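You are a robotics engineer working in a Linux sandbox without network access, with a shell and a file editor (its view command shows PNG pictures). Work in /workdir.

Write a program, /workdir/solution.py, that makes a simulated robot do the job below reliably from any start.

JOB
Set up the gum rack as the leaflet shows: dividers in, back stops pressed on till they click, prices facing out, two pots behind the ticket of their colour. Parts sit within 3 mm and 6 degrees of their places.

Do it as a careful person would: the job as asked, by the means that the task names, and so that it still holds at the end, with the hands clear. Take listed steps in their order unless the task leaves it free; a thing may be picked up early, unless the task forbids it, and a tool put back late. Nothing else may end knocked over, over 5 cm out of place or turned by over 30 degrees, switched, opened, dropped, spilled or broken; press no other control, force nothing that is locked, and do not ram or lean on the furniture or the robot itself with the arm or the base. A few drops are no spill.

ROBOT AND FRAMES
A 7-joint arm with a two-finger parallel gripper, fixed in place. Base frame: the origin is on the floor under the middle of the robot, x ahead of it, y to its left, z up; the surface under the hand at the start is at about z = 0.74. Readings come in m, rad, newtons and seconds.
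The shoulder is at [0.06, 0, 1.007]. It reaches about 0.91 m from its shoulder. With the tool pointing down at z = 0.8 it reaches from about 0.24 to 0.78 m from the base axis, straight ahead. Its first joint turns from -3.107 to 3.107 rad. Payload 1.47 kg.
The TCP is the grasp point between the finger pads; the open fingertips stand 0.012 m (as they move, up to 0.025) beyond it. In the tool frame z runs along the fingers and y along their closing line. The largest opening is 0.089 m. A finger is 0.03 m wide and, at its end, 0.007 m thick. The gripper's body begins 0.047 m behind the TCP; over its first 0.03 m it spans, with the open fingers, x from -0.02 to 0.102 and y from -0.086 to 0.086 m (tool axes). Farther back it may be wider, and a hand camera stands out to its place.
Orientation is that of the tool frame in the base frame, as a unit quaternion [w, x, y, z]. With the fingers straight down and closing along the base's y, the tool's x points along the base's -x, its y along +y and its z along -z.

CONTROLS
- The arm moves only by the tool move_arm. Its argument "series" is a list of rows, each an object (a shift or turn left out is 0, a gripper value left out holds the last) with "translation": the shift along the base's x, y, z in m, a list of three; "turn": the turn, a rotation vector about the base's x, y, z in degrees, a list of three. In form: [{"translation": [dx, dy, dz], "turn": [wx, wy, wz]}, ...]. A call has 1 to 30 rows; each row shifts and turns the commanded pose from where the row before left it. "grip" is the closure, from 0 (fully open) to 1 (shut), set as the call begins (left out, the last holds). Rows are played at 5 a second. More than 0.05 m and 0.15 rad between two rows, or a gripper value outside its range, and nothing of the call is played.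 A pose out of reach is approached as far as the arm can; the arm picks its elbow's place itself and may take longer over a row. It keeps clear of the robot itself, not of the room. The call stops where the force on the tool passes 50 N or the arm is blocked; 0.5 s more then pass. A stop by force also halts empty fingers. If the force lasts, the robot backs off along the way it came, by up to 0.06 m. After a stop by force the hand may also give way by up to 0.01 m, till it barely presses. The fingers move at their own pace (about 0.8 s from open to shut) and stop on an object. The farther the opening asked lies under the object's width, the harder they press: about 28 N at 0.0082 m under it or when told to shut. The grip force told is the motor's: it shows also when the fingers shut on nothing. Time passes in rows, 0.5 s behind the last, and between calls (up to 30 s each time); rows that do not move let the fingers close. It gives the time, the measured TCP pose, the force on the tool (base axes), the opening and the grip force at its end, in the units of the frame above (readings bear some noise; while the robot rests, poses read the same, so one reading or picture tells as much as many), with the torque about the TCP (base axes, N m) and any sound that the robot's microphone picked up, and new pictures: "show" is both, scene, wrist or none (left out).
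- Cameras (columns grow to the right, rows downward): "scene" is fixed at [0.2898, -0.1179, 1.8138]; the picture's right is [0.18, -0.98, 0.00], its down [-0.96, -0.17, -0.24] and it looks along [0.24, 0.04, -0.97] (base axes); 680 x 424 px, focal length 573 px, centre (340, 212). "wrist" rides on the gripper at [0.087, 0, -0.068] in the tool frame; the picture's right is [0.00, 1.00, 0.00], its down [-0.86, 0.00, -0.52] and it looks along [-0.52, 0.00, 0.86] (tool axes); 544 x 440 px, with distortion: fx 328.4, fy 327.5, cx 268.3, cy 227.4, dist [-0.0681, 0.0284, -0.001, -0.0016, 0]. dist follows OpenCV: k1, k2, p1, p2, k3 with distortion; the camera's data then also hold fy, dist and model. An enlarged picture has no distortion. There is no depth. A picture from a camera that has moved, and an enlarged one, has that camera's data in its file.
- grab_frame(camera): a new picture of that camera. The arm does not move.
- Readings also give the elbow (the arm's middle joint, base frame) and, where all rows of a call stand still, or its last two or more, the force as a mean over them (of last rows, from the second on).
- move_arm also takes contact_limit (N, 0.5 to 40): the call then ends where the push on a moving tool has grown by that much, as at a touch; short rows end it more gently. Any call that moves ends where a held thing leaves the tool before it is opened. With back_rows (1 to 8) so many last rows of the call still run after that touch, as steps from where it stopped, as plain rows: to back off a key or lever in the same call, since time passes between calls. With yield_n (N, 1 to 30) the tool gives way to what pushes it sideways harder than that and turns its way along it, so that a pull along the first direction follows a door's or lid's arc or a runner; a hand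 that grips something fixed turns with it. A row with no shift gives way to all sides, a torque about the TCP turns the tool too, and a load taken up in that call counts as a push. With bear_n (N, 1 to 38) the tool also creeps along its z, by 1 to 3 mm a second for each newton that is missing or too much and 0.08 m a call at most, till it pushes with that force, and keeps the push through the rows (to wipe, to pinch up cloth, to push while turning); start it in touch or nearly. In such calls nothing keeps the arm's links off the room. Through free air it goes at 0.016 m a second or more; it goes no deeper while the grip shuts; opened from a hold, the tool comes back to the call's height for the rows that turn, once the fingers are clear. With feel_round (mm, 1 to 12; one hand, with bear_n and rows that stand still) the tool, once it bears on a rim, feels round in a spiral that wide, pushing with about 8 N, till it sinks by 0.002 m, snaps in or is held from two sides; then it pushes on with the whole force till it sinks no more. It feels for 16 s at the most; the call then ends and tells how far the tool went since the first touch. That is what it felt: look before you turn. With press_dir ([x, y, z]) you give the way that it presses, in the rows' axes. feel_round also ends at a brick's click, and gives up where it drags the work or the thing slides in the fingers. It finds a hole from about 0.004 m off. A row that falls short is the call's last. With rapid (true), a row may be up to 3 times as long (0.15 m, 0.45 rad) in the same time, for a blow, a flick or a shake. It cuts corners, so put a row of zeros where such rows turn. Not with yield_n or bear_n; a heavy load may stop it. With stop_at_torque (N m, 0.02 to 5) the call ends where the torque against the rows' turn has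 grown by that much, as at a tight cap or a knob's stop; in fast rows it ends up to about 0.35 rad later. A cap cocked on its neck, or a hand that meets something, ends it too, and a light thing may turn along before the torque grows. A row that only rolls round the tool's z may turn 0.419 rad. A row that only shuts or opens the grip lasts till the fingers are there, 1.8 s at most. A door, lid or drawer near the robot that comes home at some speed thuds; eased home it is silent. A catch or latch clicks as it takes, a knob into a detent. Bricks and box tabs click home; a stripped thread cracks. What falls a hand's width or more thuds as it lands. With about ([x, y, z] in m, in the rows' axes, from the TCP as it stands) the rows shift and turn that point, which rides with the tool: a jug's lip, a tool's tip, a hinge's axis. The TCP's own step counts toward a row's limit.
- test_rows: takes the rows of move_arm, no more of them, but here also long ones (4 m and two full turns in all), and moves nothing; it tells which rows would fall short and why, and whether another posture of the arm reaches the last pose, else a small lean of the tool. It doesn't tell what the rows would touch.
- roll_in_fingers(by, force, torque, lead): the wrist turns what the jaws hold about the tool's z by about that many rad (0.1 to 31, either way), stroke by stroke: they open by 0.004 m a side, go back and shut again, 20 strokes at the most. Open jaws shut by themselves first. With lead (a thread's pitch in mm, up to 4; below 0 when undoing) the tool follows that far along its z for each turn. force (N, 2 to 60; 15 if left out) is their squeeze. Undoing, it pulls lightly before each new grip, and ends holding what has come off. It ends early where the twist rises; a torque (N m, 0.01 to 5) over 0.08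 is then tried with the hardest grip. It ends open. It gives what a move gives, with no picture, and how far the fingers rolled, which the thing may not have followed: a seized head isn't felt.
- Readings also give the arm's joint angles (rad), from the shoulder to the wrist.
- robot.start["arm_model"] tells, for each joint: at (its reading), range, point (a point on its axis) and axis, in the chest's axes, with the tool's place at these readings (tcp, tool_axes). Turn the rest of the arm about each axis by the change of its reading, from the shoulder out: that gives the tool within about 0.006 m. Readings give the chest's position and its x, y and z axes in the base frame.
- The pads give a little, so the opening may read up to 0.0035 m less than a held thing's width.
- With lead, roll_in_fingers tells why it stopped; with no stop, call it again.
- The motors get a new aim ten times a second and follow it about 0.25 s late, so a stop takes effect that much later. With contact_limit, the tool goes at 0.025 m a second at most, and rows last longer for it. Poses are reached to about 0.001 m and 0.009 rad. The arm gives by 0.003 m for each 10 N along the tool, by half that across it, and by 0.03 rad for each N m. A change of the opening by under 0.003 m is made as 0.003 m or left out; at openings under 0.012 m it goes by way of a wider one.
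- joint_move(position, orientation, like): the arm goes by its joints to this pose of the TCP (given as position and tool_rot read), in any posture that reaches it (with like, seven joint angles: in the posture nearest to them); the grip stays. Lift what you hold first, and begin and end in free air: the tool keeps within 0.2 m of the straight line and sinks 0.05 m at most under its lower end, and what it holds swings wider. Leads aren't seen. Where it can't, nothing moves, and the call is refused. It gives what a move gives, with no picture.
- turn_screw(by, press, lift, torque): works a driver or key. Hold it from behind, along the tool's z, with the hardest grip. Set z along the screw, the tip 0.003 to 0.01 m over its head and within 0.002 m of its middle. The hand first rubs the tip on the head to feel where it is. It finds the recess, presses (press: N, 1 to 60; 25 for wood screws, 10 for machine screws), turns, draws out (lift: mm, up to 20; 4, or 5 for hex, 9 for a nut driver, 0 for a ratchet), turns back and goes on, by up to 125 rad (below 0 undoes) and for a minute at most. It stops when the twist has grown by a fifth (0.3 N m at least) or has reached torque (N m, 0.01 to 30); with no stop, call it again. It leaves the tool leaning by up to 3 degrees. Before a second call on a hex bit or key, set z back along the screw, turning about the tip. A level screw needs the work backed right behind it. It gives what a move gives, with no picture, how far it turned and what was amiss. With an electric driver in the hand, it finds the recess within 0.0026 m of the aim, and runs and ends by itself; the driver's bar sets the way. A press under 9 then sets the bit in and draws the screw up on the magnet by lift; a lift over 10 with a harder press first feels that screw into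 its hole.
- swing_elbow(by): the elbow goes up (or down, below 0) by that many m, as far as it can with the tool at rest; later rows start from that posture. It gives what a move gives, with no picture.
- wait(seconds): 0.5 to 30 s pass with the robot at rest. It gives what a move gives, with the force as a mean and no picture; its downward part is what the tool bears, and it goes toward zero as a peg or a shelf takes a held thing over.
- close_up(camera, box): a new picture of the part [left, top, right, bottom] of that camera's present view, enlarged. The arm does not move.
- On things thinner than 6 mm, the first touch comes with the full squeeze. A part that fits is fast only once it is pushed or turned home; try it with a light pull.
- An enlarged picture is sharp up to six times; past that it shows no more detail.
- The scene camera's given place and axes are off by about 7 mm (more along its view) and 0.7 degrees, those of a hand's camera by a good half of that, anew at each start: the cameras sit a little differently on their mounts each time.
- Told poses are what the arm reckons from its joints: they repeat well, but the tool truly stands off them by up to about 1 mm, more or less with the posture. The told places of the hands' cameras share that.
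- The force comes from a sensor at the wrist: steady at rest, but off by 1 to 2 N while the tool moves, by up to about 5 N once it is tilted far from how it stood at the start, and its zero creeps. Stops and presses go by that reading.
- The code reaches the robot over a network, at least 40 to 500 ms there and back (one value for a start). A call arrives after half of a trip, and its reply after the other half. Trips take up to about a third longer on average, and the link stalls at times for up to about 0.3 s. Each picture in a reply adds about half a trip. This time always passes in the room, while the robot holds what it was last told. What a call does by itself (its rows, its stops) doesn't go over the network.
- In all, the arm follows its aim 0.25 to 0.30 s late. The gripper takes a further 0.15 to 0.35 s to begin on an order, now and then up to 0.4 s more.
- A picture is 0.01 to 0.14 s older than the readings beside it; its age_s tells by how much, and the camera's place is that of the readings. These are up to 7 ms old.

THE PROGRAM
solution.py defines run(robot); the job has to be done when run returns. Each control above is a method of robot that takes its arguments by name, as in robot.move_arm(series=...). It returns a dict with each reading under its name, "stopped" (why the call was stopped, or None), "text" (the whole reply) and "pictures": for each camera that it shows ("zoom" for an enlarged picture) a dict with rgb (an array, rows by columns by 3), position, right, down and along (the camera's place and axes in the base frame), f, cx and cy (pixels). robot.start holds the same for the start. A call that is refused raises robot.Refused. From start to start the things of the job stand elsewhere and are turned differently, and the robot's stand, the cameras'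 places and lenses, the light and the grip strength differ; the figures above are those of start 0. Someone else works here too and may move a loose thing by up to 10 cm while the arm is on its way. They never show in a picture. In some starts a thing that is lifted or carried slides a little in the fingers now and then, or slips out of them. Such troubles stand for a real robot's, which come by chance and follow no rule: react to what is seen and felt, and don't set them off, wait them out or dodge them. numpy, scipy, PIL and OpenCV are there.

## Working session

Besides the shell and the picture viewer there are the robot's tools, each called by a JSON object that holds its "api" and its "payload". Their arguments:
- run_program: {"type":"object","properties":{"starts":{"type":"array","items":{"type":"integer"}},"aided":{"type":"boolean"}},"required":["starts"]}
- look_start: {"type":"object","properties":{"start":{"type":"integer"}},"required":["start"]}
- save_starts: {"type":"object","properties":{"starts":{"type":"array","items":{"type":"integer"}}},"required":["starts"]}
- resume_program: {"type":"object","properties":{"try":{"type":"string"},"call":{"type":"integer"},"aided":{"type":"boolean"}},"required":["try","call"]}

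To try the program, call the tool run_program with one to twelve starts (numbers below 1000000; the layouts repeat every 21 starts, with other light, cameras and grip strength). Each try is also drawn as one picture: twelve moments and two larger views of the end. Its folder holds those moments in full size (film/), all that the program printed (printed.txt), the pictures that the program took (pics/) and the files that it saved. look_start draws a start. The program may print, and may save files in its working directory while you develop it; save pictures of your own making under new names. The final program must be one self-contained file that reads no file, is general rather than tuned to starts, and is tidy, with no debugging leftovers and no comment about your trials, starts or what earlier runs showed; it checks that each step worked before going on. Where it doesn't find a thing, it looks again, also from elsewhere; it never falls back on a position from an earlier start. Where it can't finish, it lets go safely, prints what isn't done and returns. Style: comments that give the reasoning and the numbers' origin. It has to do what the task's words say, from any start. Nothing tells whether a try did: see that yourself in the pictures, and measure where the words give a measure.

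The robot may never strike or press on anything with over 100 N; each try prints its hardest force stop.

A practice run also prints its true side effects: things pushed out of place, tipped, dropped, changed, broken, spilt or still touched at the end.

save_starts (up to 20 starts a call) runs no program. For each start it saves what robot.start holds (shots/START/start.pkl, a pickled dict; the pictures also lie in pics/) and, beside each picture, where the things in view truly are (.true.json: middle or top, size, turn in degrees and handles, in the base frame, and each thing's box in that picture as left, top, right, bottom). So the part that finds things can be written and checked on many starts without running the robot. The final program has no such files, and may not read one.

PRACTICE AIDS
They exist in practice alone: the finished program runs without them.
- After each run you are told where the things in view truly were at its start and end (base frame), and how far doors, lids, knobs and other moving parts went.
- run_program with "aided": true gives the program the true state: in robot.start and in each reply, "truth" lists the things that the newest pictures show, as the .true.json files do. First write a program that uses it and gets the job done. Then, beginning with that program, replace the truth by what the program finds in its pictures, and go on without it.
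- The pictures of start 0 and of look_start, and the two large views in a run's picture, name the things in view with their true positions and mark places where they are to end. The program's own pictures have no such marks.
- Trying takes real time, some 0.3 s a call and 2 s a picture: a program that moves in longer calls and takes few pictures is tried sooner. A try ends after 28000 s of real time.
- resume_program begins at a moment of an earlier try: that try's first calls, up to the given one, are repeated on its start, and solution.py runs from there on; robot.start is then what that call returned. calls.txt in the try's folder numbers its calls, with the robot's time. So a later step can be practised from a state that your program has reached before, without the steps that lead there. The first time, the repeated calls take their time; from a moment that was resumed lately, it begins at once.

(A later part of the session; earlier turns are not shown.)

```bash
cd /workdir && sed -n 720,1270p solution.py
```

```text
ROW_SHIFT, ROW_TURN = 0.04, 0.14            # a little under the limits of a row
STILL = np.zeros(6)
FULL_OPENING = 0.089
TOUCH = 5                                   # N; clear of the 2 N that moving adds to the reading
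HEADROOM = 0.105                            # the filled rack is 92 mm high
HAND_POINTS = edge_points(finger_shape(0.04) + HAND_BODY, 15 * MM)
HAND_CORNERS = corners_of(finger_shape(0.02) + HAND_BODY)


class Slipped(Trouble):
    """The held part has left the fingers."""


def heading_of(tool):
    return np.arctan2(tool[1, 1], tool[0, 1]) + np.pi / 2


def lean_of(tool):
    return np.pi - tilt_of(tool)


def step_between(start, end):
    """The shift and the turn, in base axes, that take one pose to another."""
    return np.r_[end[:3, 3] - start[:3, 3],
                 Rotation.from_matrix(end[:3, :3] @ start[:3, :3].T).as_rotvec()]


def stepped(start, step):
    return pose(start[:3, 3]) @ twist(step) @ pose(axes=start[:3, :3])


def shortfall(have, want):
    """A cost that grows from 0 to 1 as a margin shrinks from what is wanted to nothing."""
    return max(0.0, 1 - have / want) ** 2


def easiest(options, strain):
    """Of (cost, option) pairs the least sum of cost and strain, and the option that has it."""
    best, chosen = np.inf, None
    for cost, option in sorted(options, key=lambda pair: pair[0]):
        if cost >= best:
            break
        total = cost + strain(option)
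        if total < best:
            best, chosen = total, option
    return best, chosen


class Arm:
    """Moves, pictures, and what the arm can reach without touching the leaflet."""

    def __init__(self, robot):
        self.robot, self.model = robot, robot.start["arm_model"]
        self.sounds = ""
        self.load = []                  # the pieces of the held part, in the tool frame
        self.load_width = 0.0
        self.note(robot.start)
        picture = robot.start["pictures"]["wrist"]
        axes = Rotation.from_matrix(np.transpose([picture[k] for k in ("right", "down", "along")]))
        self.mount = inv(self.tool) @ pose(picture["position"], axes.as_matrix())
        self.gain = np.ones(3)
        self.chest = np.array(robot.start["chest position"])
        shoulder, elbow, wrist = (np.array(self.model["point"][i]) for i in (1, 3, 5))
        self.shoulder = self.chest + shoulder
        self.span = norm(elbow - shoulder) + norm(wrist - elbow)
        self.wrist = np.array(self.model["tool_axes"]) @ (wrist - self.model["tcp"])
        self.level = 0.74               # the table; calibration refines it
        self.headroom = HEADROOM
        self.leaflet = None

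    def note(self, reply):
        self.tool = pose(reply["position"],
                         Rotation.from_quat(np.roll(reply["tool_rot"], -1)).as_matrix())
        self.joints, self.opening = np.array(reply["joint angles"]), reply["gripper_width"]
        self.force, self.stopped = np.array(reply["contact_force"]), reply.get("stopped")
        self.sounds += str(reply.get("heard", ""))
        # A back stop held by its sides may settle 3 mm on to its ribs, but no part more.
        if self.load and ("left the tool" in str(self.stopped)
                          or self.opening < max(2 * MM, self.load_width - 5 * MM)):
            raise Slipped("it slipped out of the fingers")

    def look(self, zoom=1.0, at=None):
        """A picture of the hand camera, enlarged round the point `at`."""
        if zoom == 1:
            reply = self.robot.grab_frame(camera="wrist")
        else:
            wide = self.robot.start["pictures"]["wrist"]
            size = np.array(wide["rgb"].shape[1::-1])
            point = apply(inv(self.tool @ self.mount), at)
            spot = point[:2] / point[2] * wide["f"] + (wide["cx"], wide["cy"])
            corner = np.clip(spot - size / zoom / 2, 0, size - size / zoom)
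            box = np.r_[corner, corner + size / zoom]
            reply = self.robot.close_up(camera="wrist", box=box.tolist())
        picture = reply["pictures"]["wrist" if zoom == 1 else "zoom"]
        gain = table_gain(picture["rgb"])
        self.gain = self.gain if gain is None else gain
        return View(picture, self.tool, self.opening, self.mount, self.gain, self.load)

    # ---- reach

    def azimuth(self, place):
        return np.arctan2(place[1] - self.shoulder[1], place[0] - self.shoulder[0])

    def spare_reach(self, tool):
        """The wrist lies behind the TCP, and beside the tool's axis towards the shoulder."""
        x, y, z = apply(inv(tool), self.shoulder)
        return self.span - np.hypot(np.hypot(x, y) - norm(self.wrist[:2]), z - self.wrist[2])

    def outlook(self, azimuth):
        """From here the camera looks straight down on a strip from 0.26 to 0.88 m out."""
        return flat(*self.shoulder[:2], self.level, azimuth) @ hand((0.5, 0, 0.36), 0, 34 * DEG)

    def drawn_in(self, tool, by):
        angle = self.azimuth(tool[:3, 3])
        return flat(-by * np.cos(angle), -by * np.sin(angle)) @ tool

    def within_reach(self, tool, spare=9 * MM):
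        for _ in range(3):
            tool = self.drawn_in(tool, max(0.0, spare - self.spare_reach(tool)))
        return tool

    def links(self, joints):
        """The tool's pose at these joint angles, a point on each joint, and its axis."""
        model, chain, points, axes = self.model, pose(self.chest), [], []
        for point, axis, change in zip(np.array(model["point"]), unit(np.array(model["axis"])),
                                       joints - model["at"]):
            points.append(apply(chain, point))
            axes.append(chain[:3, :3] @ axis)
            chain = chain @ twist([*point, *(axis * change)]) @ pose(-point)
        tool = chain @ pose(model["tcp"], np.transpose(model["tool_axes"]))
        return tool, np.array(points), np.array(axes)

    def posture(self, tool):
        """The joint angles for this pose with the elbow on top; None if there are none."""
        if self.spare_reach(tool) < 6 * MM:
            return None
        azimuth = self.azimuth(tool[:3, 3])
        joints = np.array([azimuth, 0.2, 0, 1.6, 0, 1.3, wrap(azimuth - heading_of(tool))])
        for _ in range(30):
            now, points, axes = self.links(joints)
            miss = step_between(now, tool)
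            if norm(miss) < 2e-3:
                joints[6] = wrap(joints[6])
                return joints
            rates = np.hstack([np.cross(axes, now[:3, 3] - points), axes]).T
            rates[:, 2] = 0
            change = rates.T @ np.linalg.solve(rates @ rates.T + 1e-5 * np.eye(6), miss)
            joints += change / max(1, np.abs(change).max() / 0.4)
        return None

    def clearance(self, tool, load=None, hand=True):
        """How far hand and load stay from the leaflet."""
        if self.leaflet is None:
            return 1.0
        corners = [piece.corners for piece in bodies(self.load if load is None else load)]
        points = np.vstack([HAND_POINTS] * hand + corners)
        return gap(LEAFLET, apply(inv(self.leaflet) @ tool, points))

    def strain(self, tool, load=None):
        """0 for an easy pose, about 1 for each margin that is nearly used up, else infinite."""
        room = self.clearance(tool, load)
        joints = self.posture(tool) if room > 3 * MM else None
        if joints is None:
            return np.inf
        limits = np.array(self.model["range"])
        slack = np.minimum(joints - limits[:, 0], limits[:, 1] - joints)
        # A straight wrist (sixth joint at 0) turns unsteadily, the more so the farther the fifth
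        # joint has to swing it round. The wrist is 50 mm thick.
        bend = joints[5] - 0.2 * abs(joints[4])
        if (slack.min() < 0.1 or bend < 0.15
                or self.links(joints)[1][5, 2] < self.level + HEADROOM + 0.05):
            return np.inf
        return (shortfall(room, 0.03) + shortfall(self.spare_reach(tool), 0.035)
                + shortfall(slack[6], 0.8) + shortfall(bend, 0.5))

    # ---- moves

    def play(self, steps, **options):
        rows = [{"translation": step[:3].tolist(), "turn": (step[3:] / DEG).tolist()}
                for step in steps]
        self.note(self.robot.move_arm(series=rows, **options))

    def follow(self, path, pace=ROW_SHIFT, **options):
        """Goes straight from pose to pose, `pace` a row. False if the robot stopped it."""
        steps = []
        for start, end in zip([self.tool] + path, path):
            step = step_between(start, end)
            count = int(max(norm(step[:3]) / pace, norm(step[3:]) / ROW_TURN) + 0.99) or 1
            steps += [step / count] * count
        steps.append(STILL)
        for first in range(0, len(steps), 30):
            self.play(steps[first:first + 30], **options)
            if self.stopped:
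                return False
        return True

    def creep(self, goal, pace=5 * MM):
        """Goes to `goal` slowly enough to stop at a touch. False if it did."""
        return self.follow([goal], pace, contact_limit=TOUCH)

    def rub(self, shift, force, pace=2 * MM):
        """Slides the tool along the level part of `shift` while it bears down with this force."""
        count = int(norm(shift[:2]) / pace) + 1
        steps = [np.r_[shift[:2] / count, 0, 0, 0, 0]] * count
        for first in range(0, count, 30):
            self.play(steps[first:first + 30], bear_n=force, press_dir=[0, 0, -1])

    def grip(self, opening):
        self.play([STILL], grip=float(np.clip(1 - opening / FULL_OPENING, 0, 1)))

    def aloft(self, tool):
        """The pose, raised until hand and load clear all that stands on the table."""
        corners = np.vstack([HAND_CORNERS] + [piece.corners for piece in bodies(self.load)])
        lowest = apply(tool, corners)[:, 2].min()
        return self.within_reach(raised(tool, max(0.0, self.level + self.headroom - lowest)))

    def travel(self, goal, tolerance=10):
        """Up and across to above `goal`, turning the way that keeps the last joint in range.
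        The tolerance is in steps of the grid."""
        start, end = self.aloft(self.tool), self.aloft(goal)
        joints = self.posture(end)
        if joints is None:
            raise Trouble("it is out of reach")
        # The heading is about the azimuth less the last joint's angle.
        turn = self.azimuth(end[:3, 3]) - self.azimuth(start[:3, 3]) - joints[6] + self.joints[6]
        turn += wrap(heading_of(end) - heading_of(start) - turn)
        first, last = (untwist(inv(hand(tool[:3, 3], heading_of(tool))) @ tool)
                       for tool in (start, end))
        count = int(max(norm(step_between(start, end)[:3]) / ROW_SHIFT,
                        (abs(turn) + norm(last - first)) / ROW_TURN)) + 1
        shares = np.arange(1, count) / count
        across = [hand(start[:3, 3] * (1 - t) + end[:3, 3] * t, heading_of(start) + turn * t)
                  @ twist(first * (1 - t) + last * t) for t in shares]
        wanted = min(0.025, self.clearance(start), self.clearance(end)) - MM
        for bow in np.arange(0, 0.25, 0.03):        # bow the way towards the robot if need be
            path = [self.aloft(self.drawn_in(tool, bow * np.sin(np.pi * t) ** 0.5))
                    for tool, t in zip(across, shares)] + [end]
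            if min(map(self.clearance, path)) >= wanted:
                break
        # A pose given twice is a pause, so that the lagging arm does not cut that corner.
        up = [start] * 2 if norm(step_between(self.tool, start)) > 2 * MM else []
        if not self.follow(up + path):
            raise Trouble(f"the arm was {self.stopped}")
        self.sit_up(end)
        if self.off(end) > 3:
            self.follow([end])
        if self.off(end) > tolerance:
            raise Trouble("the arm does not get to where it is sent")

    def off(self, tool):
        """By how many steps of its grid the arm misses a pose."""
        return np.abs(step_between(self.tool, tool) / GRID).max()

    def by_joints(self, tool):
        joints = self.posture(tool)
        turn = np.roll(Rotation.from_matrix(tool[:3, :3]).as_quat(), 1)
        if joints is not None:
            with contextlib.suppress(self.robot.Refused):
                self.note(self.robot.joint_move(position=tool[:3, 3].tolist(),
                                                orientation=turn.tolist(), like=joints.tolist()))

    def sit_up(self, tool):
        """In straight moves the elbow wanders sideways and the wrist can flip over, until some
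        joint is at its end. A move by the joints undoes that. It swings the hand about, so the
        hand first rises, and draws back from the leaflet, as far as that takes."""
        for _ in range(4):
            joints = self.posture(tool)
            if joints is None or np.abs(joints - self.joints).max() < 0.3:
                return
            way = [self.links(each)[0] for each in np.linspace(self.joints, joints, 13)]
            way = [self.tool @ inv(way[0]) @ each for each in way]      # the model is 6 mm off
            sink = max(self.aloft(each)[2, 3] - each[2, 3] for each in way)
            near = min(map(self.clearance, way)) < min(0.02, 0.7 * self.clearance(tool))
            if sink < 8 * MM and not near:
                break
            tool = self.within_reach(raised(self.drawn_in(tool, 0.05 * near), sink))
            self.follow([tool])
        self.by_joints(tool)

    def go_and_look(self, tool, zoom=1.0, at=None):
        self.travel(tool, np.inf)       # a picture comes with the pose that it was taken from
        return self.look(zoom, at)

    def view(self, target, distance=0.3, sides=(), zoom=1.0):
        """A picture with the point `target` a little above its middle, if possible taken
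        well from one of the `sides` (level directions from the target)."""
        ray = self.mount[:3, :3] @ unit(np.array([0, -0.15, 1]))
        ahead = flat(*-(self.mount[:3, 3] + distance * ray))
        options = []
        for turn, lean in itertools.product(np.arange(-150, 151, 15) * DEG,
                                            np.arange(0, 61, 10) * DEG):
            tool = hand(target, self.azimuth(target) + turn, lean) @ ahead
            cost = 0.1 * abs(turn + self.joints[6]) + 0.1 * abs(turn) + lean * (0.5 + abs(turn))
            if len(sides):
                cost += 10 * max(0.0, 0.42 - max(-np.dot(sides, tool[:3, :3] @ ray)))
            options.append((cost, tool))
        _, tool = easiest(options, lambda tool: self.strain(self.aloft(tool))
                          + 20 * norm(step_between(tool, self.aloft(tool))))
        if tool is None:
            raise Trouble("it cannot be looked at")
        return self.go_and_look(tool, zoom, target)


# ---------------------------------------------------------------- the parts

HALF_TURN = tipped(z=180)
ALL_ROUND = np.arange(0, 360, 12) * DEG
FIXED = 1e-5                    # the spread of what is known
WIDER = 14                      # mm; the jaws open this much wider than the part
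SLIGHT = 8 * DEG                # a part that leans less than this counts as upright
# A flat part that lies is stood up against a low wall: laid over its edge at the first slope
# (degrees), and its foot pushed in until it has the second. At 85 it would rock back.
ASLANT, STEEP, PUSH_IN = 33, 78, 30 * MM
HOVER = 45 * MM                 # from this far back the hand makes straight for a part


@dataclass(eq=False)
class Sought:
    """A thing that stands on the table (see Plan.find). A stand has slots for a part."""
    name: str
    count: int
    shape: list
    colour: int
    size: float
    height: float
    turns: np.ndarray
    slots: list = ()
    part: list = ()


@dataclass
class Fit:
    """How a part's foot enters its place, in millimetres."""
    depth: float        # from this height over the place it can catch
    marks: list         # points that have to meet the place ...
    play: tuple         # ... within so much along x and y


@dataclass(eq=False)
class Goal:
    """A place for a part."""
    holder: Sought      # the deck or a stand; None for the bare table
    seat: np.ndarray    # an upright frame at the part's foot, in the holder's frame
    rest: np.ndarray    # the part's pose in that frame
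    fit: Fit = None     # if the part is to go in, and not merely to be set down

    def is_wall(self):
        return self.holder is not None and self.fit is None


@dataclass(eq=False)
class Grip:
    """A way to hold a part."""
    tool: np.ndarray    # the tool's pose and ...
    pinch: np.ndarray   # ... the point between the pads, in the part's frame
    width: float
    opening: float      # on the way in and out
    by_tips: bool       # whether only the fingers' very tips get hold
    roll: float = 0.0   # by this much the part is rocked as the pads close ...
    slew: float = 0.0   # ... or turned on the ground, in degrees
    seats: bool = False     # whether the part can go on the deck like this
    cost: float = 0.0


@dataclass(eq=False)
class Kind:
    """A kind of part."""
    name: str
    shape: list
    colour: int
    source: Sought      # the part itself, or the stand that it comes in
    twins: list         # the turns that leave it as it was
    fit: Fit
    grips: list


def grips(point, axis, width, leans=(1, 0), rolls=(0,), wider=WIDER, cost=0.0, by_tips=False):
    """The grips from all round at a point (mm), closing along an axis of the part. Those
    within `leans` (degrees from straight above) can seat it."""
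    across = {"x": tipped(z=90), "y": np.eye(4), "z": tipped(x=90)}[axis]
    point, reach, found = np.array(point) * MM, finger_reach(width * MM), []
    for heading, lean, roll in itertools.product((0, np.pi), range(-180, 180, 5), rolls):
        turn = across @ hand((0, 0, 0), heading, lean * DEG)
        pad = (0, 0, reach - 10 * MM)
        if by_tips:     # the part lies flat, so the tips just skim the table, nearly level
            pad = (14 * MM * np.sign(round(turn[1, 0] * turn[1, 2], 3)), 0, reach - 0.7 * MM)
            if abs(turn[1, 2]) < np.cos(11 * DEG):
                continue
        # A slant takes up room along some 50 mm of the fingers.
        opening = min((width + wider + 50 * abs(roll) * DEG) * MM, FULL_OPENING)
        found.append(Grip(pose(point) @ turn @ inv(pose(pad)), point, width * MM, opening, by_tips,
                          roll * DEG, leans[0] <= lean <= leans[1], cost + 6 * abs(roll) * DEG))
    return found


def edge_grips(point, axis, width, cost=0.0):
    """Grips by the edges of a flat part that lies; for tight places also with the jaws barely
    wider, or askew, for which the 30 mm wide fingers need 6 mm more."""
    return [replace(grip, slew=slew)
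            for wider, slew, more in ((10, 0, 0), (5, 0, 0.5), (11, -10, 3), (11, 10, 3))
            for grip in grips(point, axis, width, wider=wider, cost=cost + more, by_tips=True)]


def gripping(part, grip):
    """The tool's pose for taking a part. One that leans a little is set straight by the pads."""
    pinch = pose(apply(part, grip.pinch))
    tool = pinch @ tipped(z=grip.slew) @ inv(pinch) @ part @ grip.tool
    slope = np.arcsin(tool[2, 1])
    if abs(slope) > SLIGHT:
        return tool
    about = hand(pinch[:3, 3], heading_of(tool))
    return about @ twist([0, 0, 0, slope + grip.roll, 0, 0]) @ inv(about) @ tool


def backed(tool, by=HOVER):
    return tool @ flat(0, 0, -by)


def resting(shape, turn):
    """The pose in which the turned shape rests on the origin."""
    x, y, _ = apply(turn, middle_of(shape))
    return flat(-x, -y, -heights(shape, turn)[0]) @ turn


def settled(shape, part):
    """The pose, turned about the part's middle until the nearest large face is down."""
    hull = ConvexHull(apply(part, corners_of(shape)))
    sides = hull.points[hull.simplices[:, 1:]] - hull.points[hull.simplices[:, :1]]
    areas = norm(np.cross(sides[:, 0], sides[:, 1]), axis=1) / 2
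    normals = hull.equations[areas > 30 * MM ** 2, :3]
    turn = Rotation.align_vectors([(0, 0, -1)], [normals[normals[:, 2].argmin()]])[0].as_matrix()
    middle = apply(part, middle_of(shape))
    return pose(middle, turn) @ pose(-middle) @ part


THE_DECK = Sought("deck", 1, DECK, DARK, 0.2, 0.012, ALL_ROUND)
DIVIDERS = Sought("divider stand", 1, DIVIDER_STAND, WOOD, 0.15, 0.022, ALL_ROUND[:15],
                  DIVIDER_SLOTS, DIVIDER)
PRICES = Sought("ticket stand", 1, TICKET_STAND, WOOD, 0.09, 0.022, ALL_ROUND[:15],
                TICKET_SLOTS, TICKETS[OTHER])
STOPS = Sought("back stop", 3, BACK_STOP, ORANGE, 0.05, 0.03, ALL_ROUND)

# A flat part can rock by about 6 degrees in its stand, which gains 20 mm of reach. The high
# grips and those that cannot seat a part are for picking it up after a fall.
ROCKING = range(-6, 7, 2)
A_DIVIDER = Kind(
    "divider", DIVIDER, WHITE, DIVIDERS, [np.eye(4), HALF_TURN],
    Fit(RAIL_TOP - SEAT, [(-83, 0, 0), (83, 0, 0)], (0.8, 0.6)),
    grips((0, 0, 32), "y", 4, (-10, 40), ROCKING) + grips((0, 0, 38), "y", 4, (25, 40), ROCKING)
    + grips((0, 0, 40), "y", 4, (-10, 40), cost=0.8)
    + grips((0, 0, 46), "y", 4, (-5, 5), wider=8, cost=3)
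    + [grip for x in (0, 35, 62) for grip in edge_grips((x, 0, 21.9), "z", 43.7, x / 100)])
A_STOP = Kind(
    "back stop", BACK_STOP, ORANGE, STOPS, [np.eye(4)],
    Fit(STUD_TOP - SEAT, [(0, -7, 0), (0, 12, 0)], (0.6, 0.55)),
    grips((0, -18, 48), "y", 5, (0, 10)) + grips((0, -18, 48), "x", 44)
    + [grip for pinch in (((0, -18, 53), "y", 5), ((-11, -18, 50), "y", 5), ((11, -18, 50), "y", 5),
                          ((0, -2, 19), "x", 44), ((0, -10, 12), "x", 44), ((0, 10, 5.5), "z", 11),
                          ((-11, -18, 31), "z", 62), ((11, -18, 31), "z", 62))
       for grip in grips(*pinch, rolls=range(-20, 21, 10))])
TICKET_GRIPS = (grips((0, 0, 36), "y", 4, (-10, 40), ROCKING)
                + grips((0, 0, 41), "y", 4, (25, 40), ROCKING)
                + grips((0, 0, 42), "y", 4, (-10, 20), cost=0.8)
                + [grip for x in (-9, 9) for z in (15, 34) for grip in grips((x, 0, z), "y", 4)]
                + edge_grips((0, 0, 24), "x", 46) + edge_grips((0, 0, 24), "z", 48))
A_TICKET = {colour: Kind(f"{name} ticket", TICKETS[colour], colour, PRICES, [np.eye(4)],
                         Fit(RAIL_TOP - SEAT, [(-23, 0, 0), (23, 0, 0)], (0.7, 0.6)), TICKET_GRIPS)
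            for colour, name in FLAVOURS.items()}
POT_GRIPS = (grips((0, 0, 75.5), "y", 34.6, (-10, 40)) + grips((0, 0, 32), "y", 50.5)
             + grips((0, 0, 40.2), "z", 80.4))
A_POT = {colour: Kind(f"{name} pot", POTS[colour], colour,
                      Sought(f"{name} pot", 2, POTS[colour], colour, 0.04, 0.06, [0]),
                      [tipped(z=angle) for angle in range(0, 360, 15)],
                      Fit(62, [(0, 0, 0), (0, 0, 50)], (1.0, 2.0)), POT_GRIPS)
         for colour, name in FLAVOURS.items()}
ALL_SOUGHT = [THE_DECK, DIVIDERS, PRICES, STOPS] + [kind.source for kind in A_POT.values()]


def is_flat(kind):
    return bool(kind.source.slots)


def is_ticket(kind):
    return kind.source is PRICES


def is_pot(kind):
    return kind in A_POT.values()


def leaning_places(holder, turn):
    """Goals for holding a flat part aslant over a side of the deck or a stand, with 6 mm or
    more of it beyond that edge. The seat's y points into the side."""
    rest = flat(0, -33 * MM, 6 * MM) @ tipped(x=ASLANT - 90) @ turn
    goals = []
    for piece, yaw in itertools.product(bodies(holder.shape), range(0, 360, 90)):
        corners = apply(tipped(z=-yaw), piece.corners)
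        low, high = corners.min(axis=0) - piece.radius, corners.max(axis=0) + piece.radius
        goals += [Goal(holder, tipped(z=yaw) @ flat(x, low[1]), rest)
                  for x in np.arange(low[0] + 0.025, high[0] - 0.025, 0.014) if high[2] > 0.02]
    return goals


def steps_for(lanes):
    """(kind, goal) in the leaflet's order; `lanes` are the flavours from the left."""
    def step(kind, x, y, yaw=0):
        seat = flat(x * MM, y * MM, SEAT * MM, yaw * DEG)
        return kind, Goal(THE_DECK, seat, np.eye(4), kind.fit)

    pairs = list(zip(LANES, lanes))
    # Pots are turned so that the fingers open across the lane, where there is room.
    return ([step(A_DIVIDER, x, 2.5, 90) for x in NOTCHES]
            + [step(A_STOP, x, 53) for x in LANES]
            + [step(A_TICKET[colour], x, -87.5) for x, colour in pairs]
            + [step(A_POT[colour], x, y, 90) for y in (6, -45.8) for x, colour in pairs])


def grid(xs, ys, zs):
    return np.array(list(itertools.product(xs, ys, zs))) * MM


def shows_colour(view, kind, part):
    """Whether the part's colour shows on its top, which is never in the shade."""
    points = apply(part, edge_points(kind.shape, MM))
    top = points[points[:, 2] > points[:, 2].max() - 3 * MM]
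    labels = view.labels_at((top + top.mean(axis=0)) / 2)
    return (labels == kind.colour).sum() > 0.6 * (labels != UNSEEN).sum()


def right_way_round(views, kind, ticket, covers):
    """A ticket's outline looks alike in eight ways; its white label tells them apart. Returns
    the pose that suits the views best, or None if they show neither face."""
    middle, face = middle_of(kind.shape), grid(range(-21, 22, 2), [0], range(3, 46, 2))
    label = ((np.abs(face[:, 0]) < LABEL_HALF * MM)
             & (np.abs(2 * face[:, 2] / MM - LABEL_FOOT - LABEL_TOP) < LABEL_TOP - LABEL_FOOT))
    scored = []
    for flip, angle in itertools.product((np.eye(4), HALF_TURN), (0, 180, 90, 270)):
        twin, right = ticket @ pose(middle) @ tipped(y=angle) @ flip @ pose(-middle), []
        for view in views:
            towards = unit(apply(inv(twin), view.eye) - middle)[1]
            points = apply(twin, face + (0, 2 * MM * np.sign(towards), 0))
            labels = view.labels_at(points)
            # In the shade the blue ticket is as dull as the table, and white as dark as the deck.
            plain = np.isin(labels, [kind.colour] + [TABLE] * (kind.colour == BLUEBERRY))
            seen = (plain | np.isin(labels, (WHITE, DARK, WOOD))) & (abs(towards) > 0.15)
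            for piece in covers:
                seen &= ~piece.hides(points + 4 * MM * unit(view.eye - points), view.eye, MM)
            right += list((plain != (label & (towards < 0)))[seen])
        # A plain back tells nothing of up and down, so then the pose stays as it was given.
        if len(right) > 100:
            scored.append((np.mean(right) + 0.05 * (angle == 0), twin))
```

```bash
cd /workdir && sed -n 1270,1760p solution.py
```

```text
            scored.append((np.mean(right) + 0.05 * (angle == 0), twin))
    return max(scored, key=lambda item: item[0], default=(0, None))[1]


# ---------------------------------------------------------------- the scene

class Scene:
    """What is known to stand on the table, and the looking that keeps it up to date."""

    def __init__(self, arm):
        self.arm = arm
        self.spots = {sought: [] for sought in ALL_SOUGHT}      # where things were last seen
        # The parts in the deck and in the stands, as (shape, pose in the holder's frame).
        self.inside = {sought: [(sought.part, slot) for slot in sought.slots]
                       for sought in ALL_SOUGHT}

    def frame(self, holder):
        return np.eye(4) if holder is None else self.spots[holder][0]

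    def seat(self, goal):
        return self.frame(goal.holder) @ goal.seat

    def pose_of(self, goal):
        return self.seat(goal) @ goal.rest

    def filling(self, holder):
        return [piece for shape, place in self.inside[holder] for piece in moved(shape, place)]

    def in_deck(self, sought):
        """The poses of those of the sought things that have been put in."""
        return [self.frame(THE_DECK) @ place
                for shape, place in self.inside[THE_DECK] if shape is sought.shape]

    def things(self):
        """(shape, pose) of everything known."""
        return [(shape, spot @ place) for sought, spots in self.spots.items() for spot in spots
                for shape, place in [(sought.shape, np.eye(4))] + self.inside[sought]]

    def pieces(self):
        return [piece for shape, place in self.things() for piece in bodies(moved(shape, place))]

    def forget(self, kind, part):
        """Strikes a part that is being worked on from the things that stand about."""
        def is_other(shape, place):
            return shape is not kind.shape or apart(place, part) > 0.015 or tilt_of(part) > 0.3

        for sought, spots in self.spots.items():
            spots[:] = [spot for spot in spots if is_other(sought.shape, spot)]
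            self.inside[sought] = [(shape, place) for shape, place in self.inside[sought]
                                   if not spots or is_other(shape, spots[0] @ place)]

    # ---- things that stand upright

    def search(self, view, sought, near=None):
        """(score, pose) of what may be the sought thing in a view, best first."""
        plan = Plan(view, self.arm.level, None if near is None else near[:2, 3],
                    0.5 if near is None else 0.16 + sought.size)
        filling = self.filling(sought)
        for piece in filling:       # a slot may be empty, and white sides are grey in the shade
            if sought.slots or piece.colour == WHITE:
                piece.colour = OTHER
        shape, found = sought.shape + filling, []
        guesses = plan.find(shape, sought.colour, sought.size, sought.height, sought.turns)
        for score, guess in guesses + ([] if near is None else [plan.slide(shape, near, 4 * MM)]):
            # Wood and orange also show on the floor, so the table has to lie round it.
            ring = np.c_[np.cos(ALL_ROUND), np.sin(ALL_ROUND), 0 * ALL_ROUND]
            around = view.labels_at(guess[:3, 3] + ring * (0.02 + 0.7 * sought.size))
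            if ((around == TABLE).sum() < 0.2 * (around != UNSEEN).sum() or
                    any(apart(place, guess) < 0.015 for place in self.in_deck(sought))):
                continue
            place, agreement = self.refine([view], sought, guess, 4 * MM)
            # A fallen stop or pot shares up to 0.6 of an upright one's outline, so ask more.
            if agreement > (0.4 if sought.count == 1 else 0.67):
                found.append((score + agreement, place))
        return distinct(found, 0.6 * sought.size)

    def refine(self, views, sought, guess, slack):
        """Lays a thing that stands on the table on the edges in the views."""
        guess = flat(*guess[:2, 3], self.arm.level, yaw_of(guess))
        shape, covers = sought.shape, self.filling(sought)
        if any(part in POTS.values() for part, _ in self.inside[sought]):
            shape, covers = shape + covers, []      # pots hide most of the deck, so they count
        spread = (0.01, 0.01, 0.7 * MM, 0.002, 0.002, 0.1 if len(sought.turns) > 1 else FIXED)
        return measure(views, shape, guess, spread, slack, moved(covers, guess))

    def survey(self, everywhere=False):
        """Looks over the table from above, and to the sides while something is missing."""
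        arm, views = self.arm, []
        found = {sought: [] for sought in ALL_SOUGHT}
        left = {sought: sought.count - len(self.in_deck(sought)) for sought in ALL_SOUGHT}
        side = 1 if arm.azimuth(arm.tool[:3, 3]) > 0 else -1
        for azimuth in np.array([40, 0, -40, -80, 80]) * side * DEG:
            if len(views) >= 3 and not everywhere and all(
                    sum(score > 1.3 for score, _ in found[each]) >= left[each] for each in found):
                break
            views.append(arm.go_and_look(arm.outlook(azimuth)))
            for sought in ALL_SOUGHT:
                found[sought] = distinct(found[sought] + self.search(views[-1], sought),
                                         0.6 * sought.size)
        for sought in ALL_SOUGHT:
            if found[sought] or sought.count > 1:
                self.spots[sought] = [place for _, place in found[sought][:left[sought]]]
        return views

    def visit(self, sought):
        """Goes to look at where such a thing was last seen, and surveys the table again if
        it is gone: (view, its pose now)."""
        for sweep in range(3):
            spots = self.spots[sought]
            for spot in sorted(spots, key=lambda spot: norm(spot[:2, 3])):
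                view = self.arm.view(apply(spot, (0, 0, sought.height)))
                found = [place for score, place in self.search(view, sought, spot) if score > 1.1]
                others = [other for other in spots if other is not spot]
                if found:
                    place = min(found, key=lambda place: apart(place, spot))
                    spots[:] = [place] + [other for other in others if apart(other, place) > 0.03]
                    return view, place
                if sought.count > 1:
                    spots[:] = others
            if sweep < 2:
                self.survey(everywhere=sweep > 0)
        raise Trouble(f"no {sought.name} is to be seen")

    def see(self, holder, views, least=0.5):
        """Measures the deck or a stand anew. False if it is not where it was."""
        place, agreement = self.refine(views, holder, self.frame(holder), 3 * MM)
        if agreement > least:
            self.spots[holder] = [place]
        return agreement > least

    def take_stock(self, stand):
        """Goes to see which part is in which slot of a stand."""
        view, place = self.visit(stand)
        kinds = [A_DIVIDER] if stand is DIVIDERS else A_TICKET.values()
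        self.inside[stand] = []
        for slot, kind in itertools.product(stand.slots, kinds):
            part, agreement = measure([view], kind.shape, place @ slot,
                                      (MM, MM, FIXED, 0.04, FIXED, 0.01), 3 * MM,
                                      moved(stand.shape, place))
            if agreement > 0.5 and shows_colour(view, kind, part):
                self.inside[stand].append((kind.shape, inv(place) @ part))

    def locate(self, kind):
        """Where a part of this kind waits for its turn."""
        if not is_flat(kind):
            return Goal(None, self.visit(kind.source)[1], np.eye(4))
        for _ in range(2):
            self.take_stock(kind.source)
            goals = [Goal(kind.source, place, np.eye(4))
                     for shape, place in self.inside[kind.source] if shape is kind.shape]
            if goals:
                return min(goals, key=lambda goal: norm(self.pose_of(goal)[:2, 3]))
        raise Trouble(f"no {kind.name} is in its stand")

    def confirm(self, kind, goal):
        """Looks, from two sides if need be, whether a part is at a place: its pose, or None.
        A ticket is always seen from both, since a back in the shade can pass for a label."""
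        views = []
        for side in (-1, 1):
            x, y, _ = self.pose_of(goal)[:3, :3].T
            sides = [side * y] if is_ticket(kind) else [y, -y] if side < 0 else [x, -x]
            middle = apply(self.pose_of(goal), middle_of(kind.shape))
            views.append(self.arm.view(middle, 0.26, sides))
            if goal.holder and not self.see(goal.holder, views[-1:]):
                views = [self.visit(goal.holder)[0]]
            if is_ticket(kind) and side < 0:
                continue
            # One view cannot tell a higher part from a nearer one, so the height is taken as
            # known. In a slot, so is the place of the foot; there the part can only lean.
            spread, leans = (2 * MM, 2 * MM, 0.4 * MM, 0.005, 0.01, 0.02), [0]
            if is_flat(kind) and goal.holder:
                spread, leans = (MM, 0.3 * MM, 0.4 * MM, 0.05, 0.01, 0.02), [0, -3, 3]
            covers = self.pieces()
            fits = [measure(views, kind.shape, self.pose_of(goal) @ tipped(x=lean), spread, 4 * MM,
                            covers, self.seat(goal), printed=is_ticket(kind)) for lean in leans]
            part, agreement = max(fits, key=lambda item: item[1])
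            if agreement > 0.6 and any(shows_colour(view, kind, part) for view in views):
                return right_way_round(views, kind, part, covers) if is_ticket(kind) else part
        return None

    # ---- parts that have fallen

    def hunt(self, kind, near=None):
        """The pose of a part that may lie anyhow: near a point, or else anywhere."""
        arm = self.arm
        alike = {ORANGE} if kind is A_STOP else {kind.colour, OTHER, *FLAVOURS}
        known = [piece for piece in self.pieces() if piece.colour in alike]
        known += moved(LEAFLET, arm.leaflet)
        start = arm.tool[:3, 3] if near is None else near
        azimuths = sorted(np.arange(-80, 81, 32) * DEG, key=lambda a: abs(a - arm.azimuth(start)))
        tried = []
        for azimuth in [None] * (near is not None) + azimuths:
            view = (arm.view((*near[:2], arm.level), 0.34) if azimuth is None
                    else arm.go_and_look(arm.outlook(azimuth)))
            plan = Plan(view, arm.level + 0.015, ignoring=known)
            patches = plan.patches(kind.colour, 28 * MM if is_ticket(kind) else 6 * MM)
            for patch in sorted(patches, key=lambda patch: norm(patch - start[:2]))[:3]:
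                if norm(patch - arm.shoulder[:2]) < 0.9 and sum(
                        norm(patch - other) < 0.03 for other in tried) < 2:
                    tried.append(patch)
                    part = self.size_up(kind, np.r_[patch, plan.level], known)
                    if part is not None:
                        return part
        raise Trouble(f"no {kind.name} is to be found")

    def size_up(self, kind, centre, known):
        """The pose of a part near `centre`, from three sides; None if it is something else."""
        arm, views = self.arm, []
        for angle in arm.azimuth(centre) + np.array([0, 120, -120]) * DEG:
            with contextlib.suppress(Trouble):
                views.append(arm.view(centre, 0.27, [(np.cos(angle), np.sin(angle), 0)]))
        if len(views) < 2:
            return None
        if apart(pose(centre), self.frame(THE_DECK)) < 0.12:    # it may have shifted the deck
            self.see(THE_DECK, views)
        return self.make_out(kind, centre, known, views)

    def make_out(self, kind, centre, known, views):
        level, middle, covers = self.arm.level, middle_of(kind.shape), self.pieces()
        plans = [Plan(view, level, centre[:2], 0.2, ignoring=known) for view in views]
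        for plan in plans if is_ticket(kind) else ():
            plan.patches(kind.colour, 28 * MM)      # fills in the label

        def fitted(guess, spread, slack):
            return measure(views, kind.shape, guess, spread, slack, covers,
                           pose(apply(guess, middle)), printed=is_ticket(kind))

        fits = []
        for score, part in attitudes(plans, kind.shape, centre):
            for slack in (6 * MM, 2 * MM):
                part, agreement = fitted(part, (5 * MM,) * 3 + (0.1,) * 3, slack)
            if heights(kind.shape, part)[0] > level - 3 * MM:
                fits.append((agreement + 0.5 * score, agreement, part))
            if len(fits) >= 10 and max(agreement for _, agreement, _ in fits) > 0.8:
                break
        _, agreement, part = max(fits, key=lambda item: item[0], default=(0, 0, None))
        if agreement < 0.55:
            return None
        # Most likely it rests on one of its faces, and on the table.
        level_part, level_agreement = fitted(settled(kind.shape, part),
                                             (MM, MM, MM, FIXED, FIXED, 0.02), 2 * MM)
        if level_agreement > max(agreement - 0.2, 0.55):
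            above = heights(kind.shape, level_part)[0] - level
            part = raised(level_part, -above * (above < 3 * MM))
        return right_way_round(views, kind, part, covers) if is_ticket(kind) else part

    def bare_spots(self, near, radius):
        """A few bare places on the table, in easy reach and close to the point `near`."""
        arm, spots = self.arm, []
        for swing in np.array([0, 30, -30, 60, -60]) * DEG:
            azimuth = np.clip(arm.azimuth(near) + swing, -1.4, 1.4)
            plan = Plan(arm.go_and_look(arm.outlook(azimuth)), arm.level, cell=4 * MM)
            bare = cv2.morphologyEx((plan.labels == TABLE).astype(np.uint8), cv2.MORPH_CLOSE,
                                    np.ones((2, 2)))
            room = cv2.distanceTransform(bare, cv2.DIST_L2, 3) * plan.cell
            rows, columns = np.nonzero(room > radius)
            places = plan.corner + np.c_[columns, rows] * plan.cell
            places = places[np.abs(norm(places - arm.shoulder[:2], axis=1) - 0.485) < 0.135]
            spots = distinct(spots + [(-norm(place - near[:2]), flat(*place, arm.level))
                                      for place in places[::3]], 0.07)
            if len(spots) >= 3:
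                break
        return [place for _, place in spots[:5]]

    # ---- getting ready

    def read_leaflet(self, views):
        """Places the leaflet, and returns the lanes' flavours as it shows them."""
        arm = self.arm
        for azimuth in np.array([20, -20, 60, -60, 0]) * DEG:
            arm.leaflet, length = find_leaflet(views, arm.level)
            orders = [read_lanes(view, arm.leaflet) for view in views if length > 0.3]
            if any(orders):
                return next(filter(None, orders))
            views = views + [arm.go_and_look(arm.outlook(azimuth))]
        raise Trouble("the leaflet cannot be read")

    def see_fingers(self):
        """Finds the camera's true place on the hand from the shut fingers, and returns the
        view. It may be 10 mm off its told place, so the fit starts from all over that range."""
        arm = self.arm
        azimuth = arm.azimuth(arm.tool[:3, 3])
        round_tips = np.vstack([grid([15], (-9, 9), (12, 22)), grid([15], (-4, 4), [26])])
        arm.grip(0)
        others = sorted(np.arange(-70, 71, 20) * DEG, key=lambda other: abs(other - azimuth))
        for turn in [azimuth] + others:
            arm.travel(arm.outlook(turn))
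            view = arm.look(3, apply(arm.tool, (0.015, 0, 0.012)))
            fits = []
            for shift in grid(range(-12, 13, 4), range(-12, 13, 4), [0]):
                start = arm.mount @ pose(shift)
                tips = Sight(view, SHUT_FINGERS, lambda x, start=start: inv(start @ pose(x)))
                x = fit([tips], [3 * MM] * 3, 2.5 * MM)
                fits.append((tips.agreement(x) - norm(x + shift), start @ pose(x)))
            agreement, mount = max(fits, key=lambda item: item[0])
            view.camera, view.blanked = view.tool @ mount, view.labels
            behind = view.labels_at(apply(view.tool, round_tips))
            if agreement > 0.9 and DARK not in behind:      # black on black would mislead
                arm.mount = mount
                arm.grip(FULL_OPENING)
                return view
        raise Trouble("the fingers cannot be made out in the hand camera")

    def calibrate(self, fingers):
        """Finds the camera's true aim, and the table's height, from the deck seen from three
        sides together with the view of the fingers. False if these do not agree."""
        arm = self.arm
        deck, mount = self.visit(THE_DECK)[1], arm.mount
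        middle = deck[:3, 3]
        # Unknown: the mount, the deck, and how far the tool stands off each told pose.
        spread = [2 * MM] * 3 + [0.007] * 3 + [0.01] * 3 + [0.001, 0.001, 0.05] + [0.3 * MM] * 9
        sights = [Sight(fingers, SHUT_FINGERS, lambda x: inv(mount @ twist(x[:6])))]
        for turn, lean, distance in ((0, 10, 0.3), (-110, 0, 0.25), (110, 0, 0.25)):
            ahead = pose(-apply(mount, (0, 0, distance)))
            options = [(abs(other - turn) * DEG,
                        hand(middle, arm.azimuth(middle) + other * DEG, lean * DEG) @ ahead)
                       for other in range(turn - 60, turn + 61, 10)]
            _, tool = easiest(options, arm.strain)
            if tool is None:
                return False
            view = arm.go_and_look(tool, 1.2, middle)

            def place(x, first=9 + 3 * len(sights), tool=view.tool):
                camera = pose(x[first:first + 3]) @ tool @ mount @ twist(x[:6])
                return inv(camera) @ deck @ twist(x[6:12])

            sights.append(Sight(view, DECK, place, moved(view.in_hand, inv(deck) @ view.tool)))
        for slack in (5 * MM, 10 * MM, 15 * MM):
            x = fit(sights, spread, slack)
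            if min(sight.agreement(x) for sight in sights) > 0.7:
                arm.mount, self.spots[THE_DECK] = mount @ twist(x[:6]), [deck @ twist(x[6:12])]
                arm.level = self.frame(THE_DECK)[2, 3]
                return True
        return False


# ---------------------------------------------------------------- planning a move

MOST_LEAN = 76 * DEG            # beyond this the wrist comes down on the table
PUSHING = Grip(np.eye(4), np.zeros(3), 0.023, 0.025, True)
NUDGING = replace(PUSHING, width=0.0, opening=0.0)
DRAGGING = replace(NUDGING)


@dataclass(eq=False)
class Pick:
    """A grip on a part that stands or lies at a pose."""
    part: np.ndarray
    grip: Grip
    cost: float = 0.0


@functools.cache
def hand_shape(opening):
    return finger_shape(opening) + HAND_BODY


def lean_cost(tool):
    """Upright is best; leaning, the camera had better be on the high side."""
    lean = lean_of(tool)
    return lean + lean ** 2 + 0.2 * (tool[2, 0] < -0.02)


class Planner:
    """Chooses how to grip a part, and where to take it with that grip. `misses` are the tool's
    poses in earlier attempts that came to nothing."""

    def __init__(self, scene, kind, part, goal, misses=()):
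        self.scene, self.arm, self.kind, self.part = scene, scene.arm, kind, part
        self.goal, self.misses, self.bare = goal, misses, []
        self.clutter, self.itself = Clutter(scene.pieces()), Clutter(bodies(kind.shape))
        for name in ("pick_strain", "goal_strain", "onward_strain"):
            setattr(self, name, functools.cache(getattr(self, name)))

    def strain(self, tool, grip, load=None):
        """Like Arm.strain, for gripping or letting go here, with the way in and out."""
        arm, load = self.arm, moved(self.kind.shape, inv(grip.tool)) if load is None else load
        shut, wide = hand_shape(grip.width + 2 * MM), hand_shape(grip.opening)
        if heights(shut, tool)[0] < arm.level + (-1.5 if grip.by_tips else 1) * MM:
            return np.inf
        way = [backed(tool, HOVER * k / 3) for k in range(4)]
        way += [raised(backed(tool), k * 0.025) for k in (1, 2, 3)]
        room = np.inf
        for shape, place in [(shut, tool)] + [(wide, place) for place in way]:
            # The hand is drawn 1.5 mm too large, except at the tips.
            place = backed(place, 0 if grip.by_tips else -2.5 * MM)
            room = min(room, self.clutter.room(shape, place) + 1.5 * MM)
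            if room < 0:
                return np.inf
        return (arm.strain(tool, load) + 0.3 * arm.strain(backed(tool), [])
                + 2 * shortfall(room, 5 * MM))

    def pick_strain(self, pick):
        grip, tool = pick.grip, gripping(pick.part, pick.grip)
        if (self.itself.room(hand_shape(grip.width + 2 * MM), grip.tool) < 0
                or self.itself.room(hand_shape(grip.opening), inv(pick.part) @ tool) < 0):
            return np.inf
        return self.strain(tool, grip) + 2 * self.tried(tool)

    def goal_strain(self, goal, grip):
        tool = self.scene.pose_of(goal) @ grip.tool
        if not goal.is_wall():
            return self.strain(tool, grip)
        if abs(grip.tool[2, 1]) < 0.9:      # one finger has to be at the part's foot
            return np.inf
        shift = PUSH_IN * self.scene.seat(goal)[:3, 1]
        grip = replace(grip, opening=grip.width + 10 * MM)
        return max(self.strain(tool, grip), self.strain(pose(shift) @ tool, grip, []))

    def tried(self, tool):
        return sum(apart(tool, miss) < 0.015 and norm(step_between(tool, miss)[3:]) < 20 * DEG
                   for miss in self.misses)

    def picks(self, part, grips):
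        """Those of the grips that come from above, with the jaws not too far from level."""
        found, tools = [], np.array([grip.tool for grip in grips])
        for twin in self.kind.twins:
            for grip, tool in zip(grips, part @ twin @ tools):
                most_slope = np.sin(SLIGHT) if grip.roll else 0.75
                if -tool[2, 2] > np.cos(MOST_LEAN) and abs(tool[2, 1]) < most_slope:
                    turn = wrap(heading_of(tool) - self.arm.azimuth(tool[:3, 3]))
                    cost = grip.cost + lean_cost(tool) * (1 + 3 * grip.by_tips) + 0.05 * abs(turn)
                    found.append(Pick(part @ twin, grip, cost))
        return found

    def straight_in(self, part):
        """(cost, pick): the easiest pick with which the part can go to its goal, or None."""
        def strain(pick):
            there = self.goal_strain(self.goal, pick.grip)
            return there if there == np.inf else there + self.pick_strain(pick)

        picks = self.picks(part, [grip for grip in self.kind.grips if grip.seats])
        return easiest([(pick.cost + lean_cost(pick.grip.tool), pick) for pick in picks], strain)

    def way_up(self, part):
        """(tool, shift, grip) for pushing the foot of a flat part that leans on something
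        towards that prop, until it is steep enough to be gripped by its faces; or None."""
        along, _, up = part[:3, :3].T
        if not is_flat(self.kind) or abs(along[2]) > 0.1 or not 0.35 < up[2] < 0.95:
            return None
        foot = flat(*part[:2, 3], heights(self.kind.shape, part)[0], np.arctan2(-up[0], up[1]))
        x, y, z = apply(inv(foot), self.clutter.points).T
        ahead = (np.abs(x) < 0.02) & (y > 0) & (y < 0.05) & (z > 3 * MM) & (z < 0.04)
        free = np.where(ahead, y - z / np.tan(STEEP * DEG) - 2 * MM, np.inf)
        if free.min() == np.inf or z[free.argmin()] < 0.018:    # over a low prop it would tip
            return None
        facing = np.eye(4) if along @ foot[:3, 0] > 0 else HALF_TURN
        steep = foot @ flat(0, free.min()) @ tipped(x=STEEP - 90) @ facing
        # The fingers, 30 mm wide, start on the ground 8 mm short of the part.
        start = (0, -0.025, finger_reach(PUSHING.opening) + MM)
        shift = (free.min() + 8 * MM) * foot[:3, 1]
        cost, tool = easiest(
            [(0, foot @ hand(start, side * np.pi / 2)) for side in (-1, 1)],
            lambda tool: np.inf if self.tried(tool) else
            max(self.strain(tool, PUSHING, []), self.strain(pose(shift) @ tool, PUSHING, [])))
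        cost += 0 if tool is None else self.straight_in(steep)[0]
        return (tool, shift, PUSHING) if cost < np.inf else None

    def rests(self):
        """(cost, goals) for each attitude in which the part may be set down and gripped anew.
        Upright is best; the last resort is to lay it on open ground as it lies."""
        kind = self.kind
        size = norm(corners_of(kind.shape) - middle_of(kind.shape), axis=1).max()
        self.bare = self.scene.bare_spots(self.part[:3, 3], size + 0.012)
        turns = [(0, np.eye(4)), (12, pose(axes=settled(kind.shape, self.part)[:3, :3]))]
        walls = []
        if is_flat(kind):
            # One that lies is leant on something. One that is the wrong way up is let fall on
            # its back, so that a ticket shows its label.
            walls = [(1, [goal for holder in (DIVIDERS, PRICES, THE_DECK)
                          for goal in leaning_places(holder, turn)])
                     for turn in (np.eye(4), HALF_TURN)]
            turns += [(6, tipped(x=-25) @ tipped(y=angle))
                      for angle in ((90, 180, 270) if is_ticket(kind) else [180])]
        else:
            # Let go from such a tilt, half of what topples them, they rock back on to their feet.
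            tilt = 10 if is_pot(kind) else 20
            turns += [(0.6, tipped(x, y)) for way in (-tilt, tilt) for x, y in ((way, 0), (0, way))]
        return walls + [(cost, [Goal(None, spot @ tipped(z=yaw), resting(kind.shape, turn))
                                for spot in self.bare for yaw in range(0, 360, 30)])
                        for cost, turn in turns if self.bare]

    def best_goal(self, grip, goals):
        """(cost, goal): the best of these places to leave the part with this grip."""
        options = []
        for goal in goals:
            place = self.scene.pose_of(goal)
            out, top = place[:2, 3] - self.arm.shoulder[:2], place[:2, 2] * (not goal.is_wall())
            if apart(place, self.part) > 0.015 or np.abs(place - self.part)[:3, 2].max() > 0.3:
                # The next grip will come from the part's top, which had better face the robot.
                options.append((0.5 * apart(place, self.part) + 0.8 * (top @ unit(out) + norm(top)),
```

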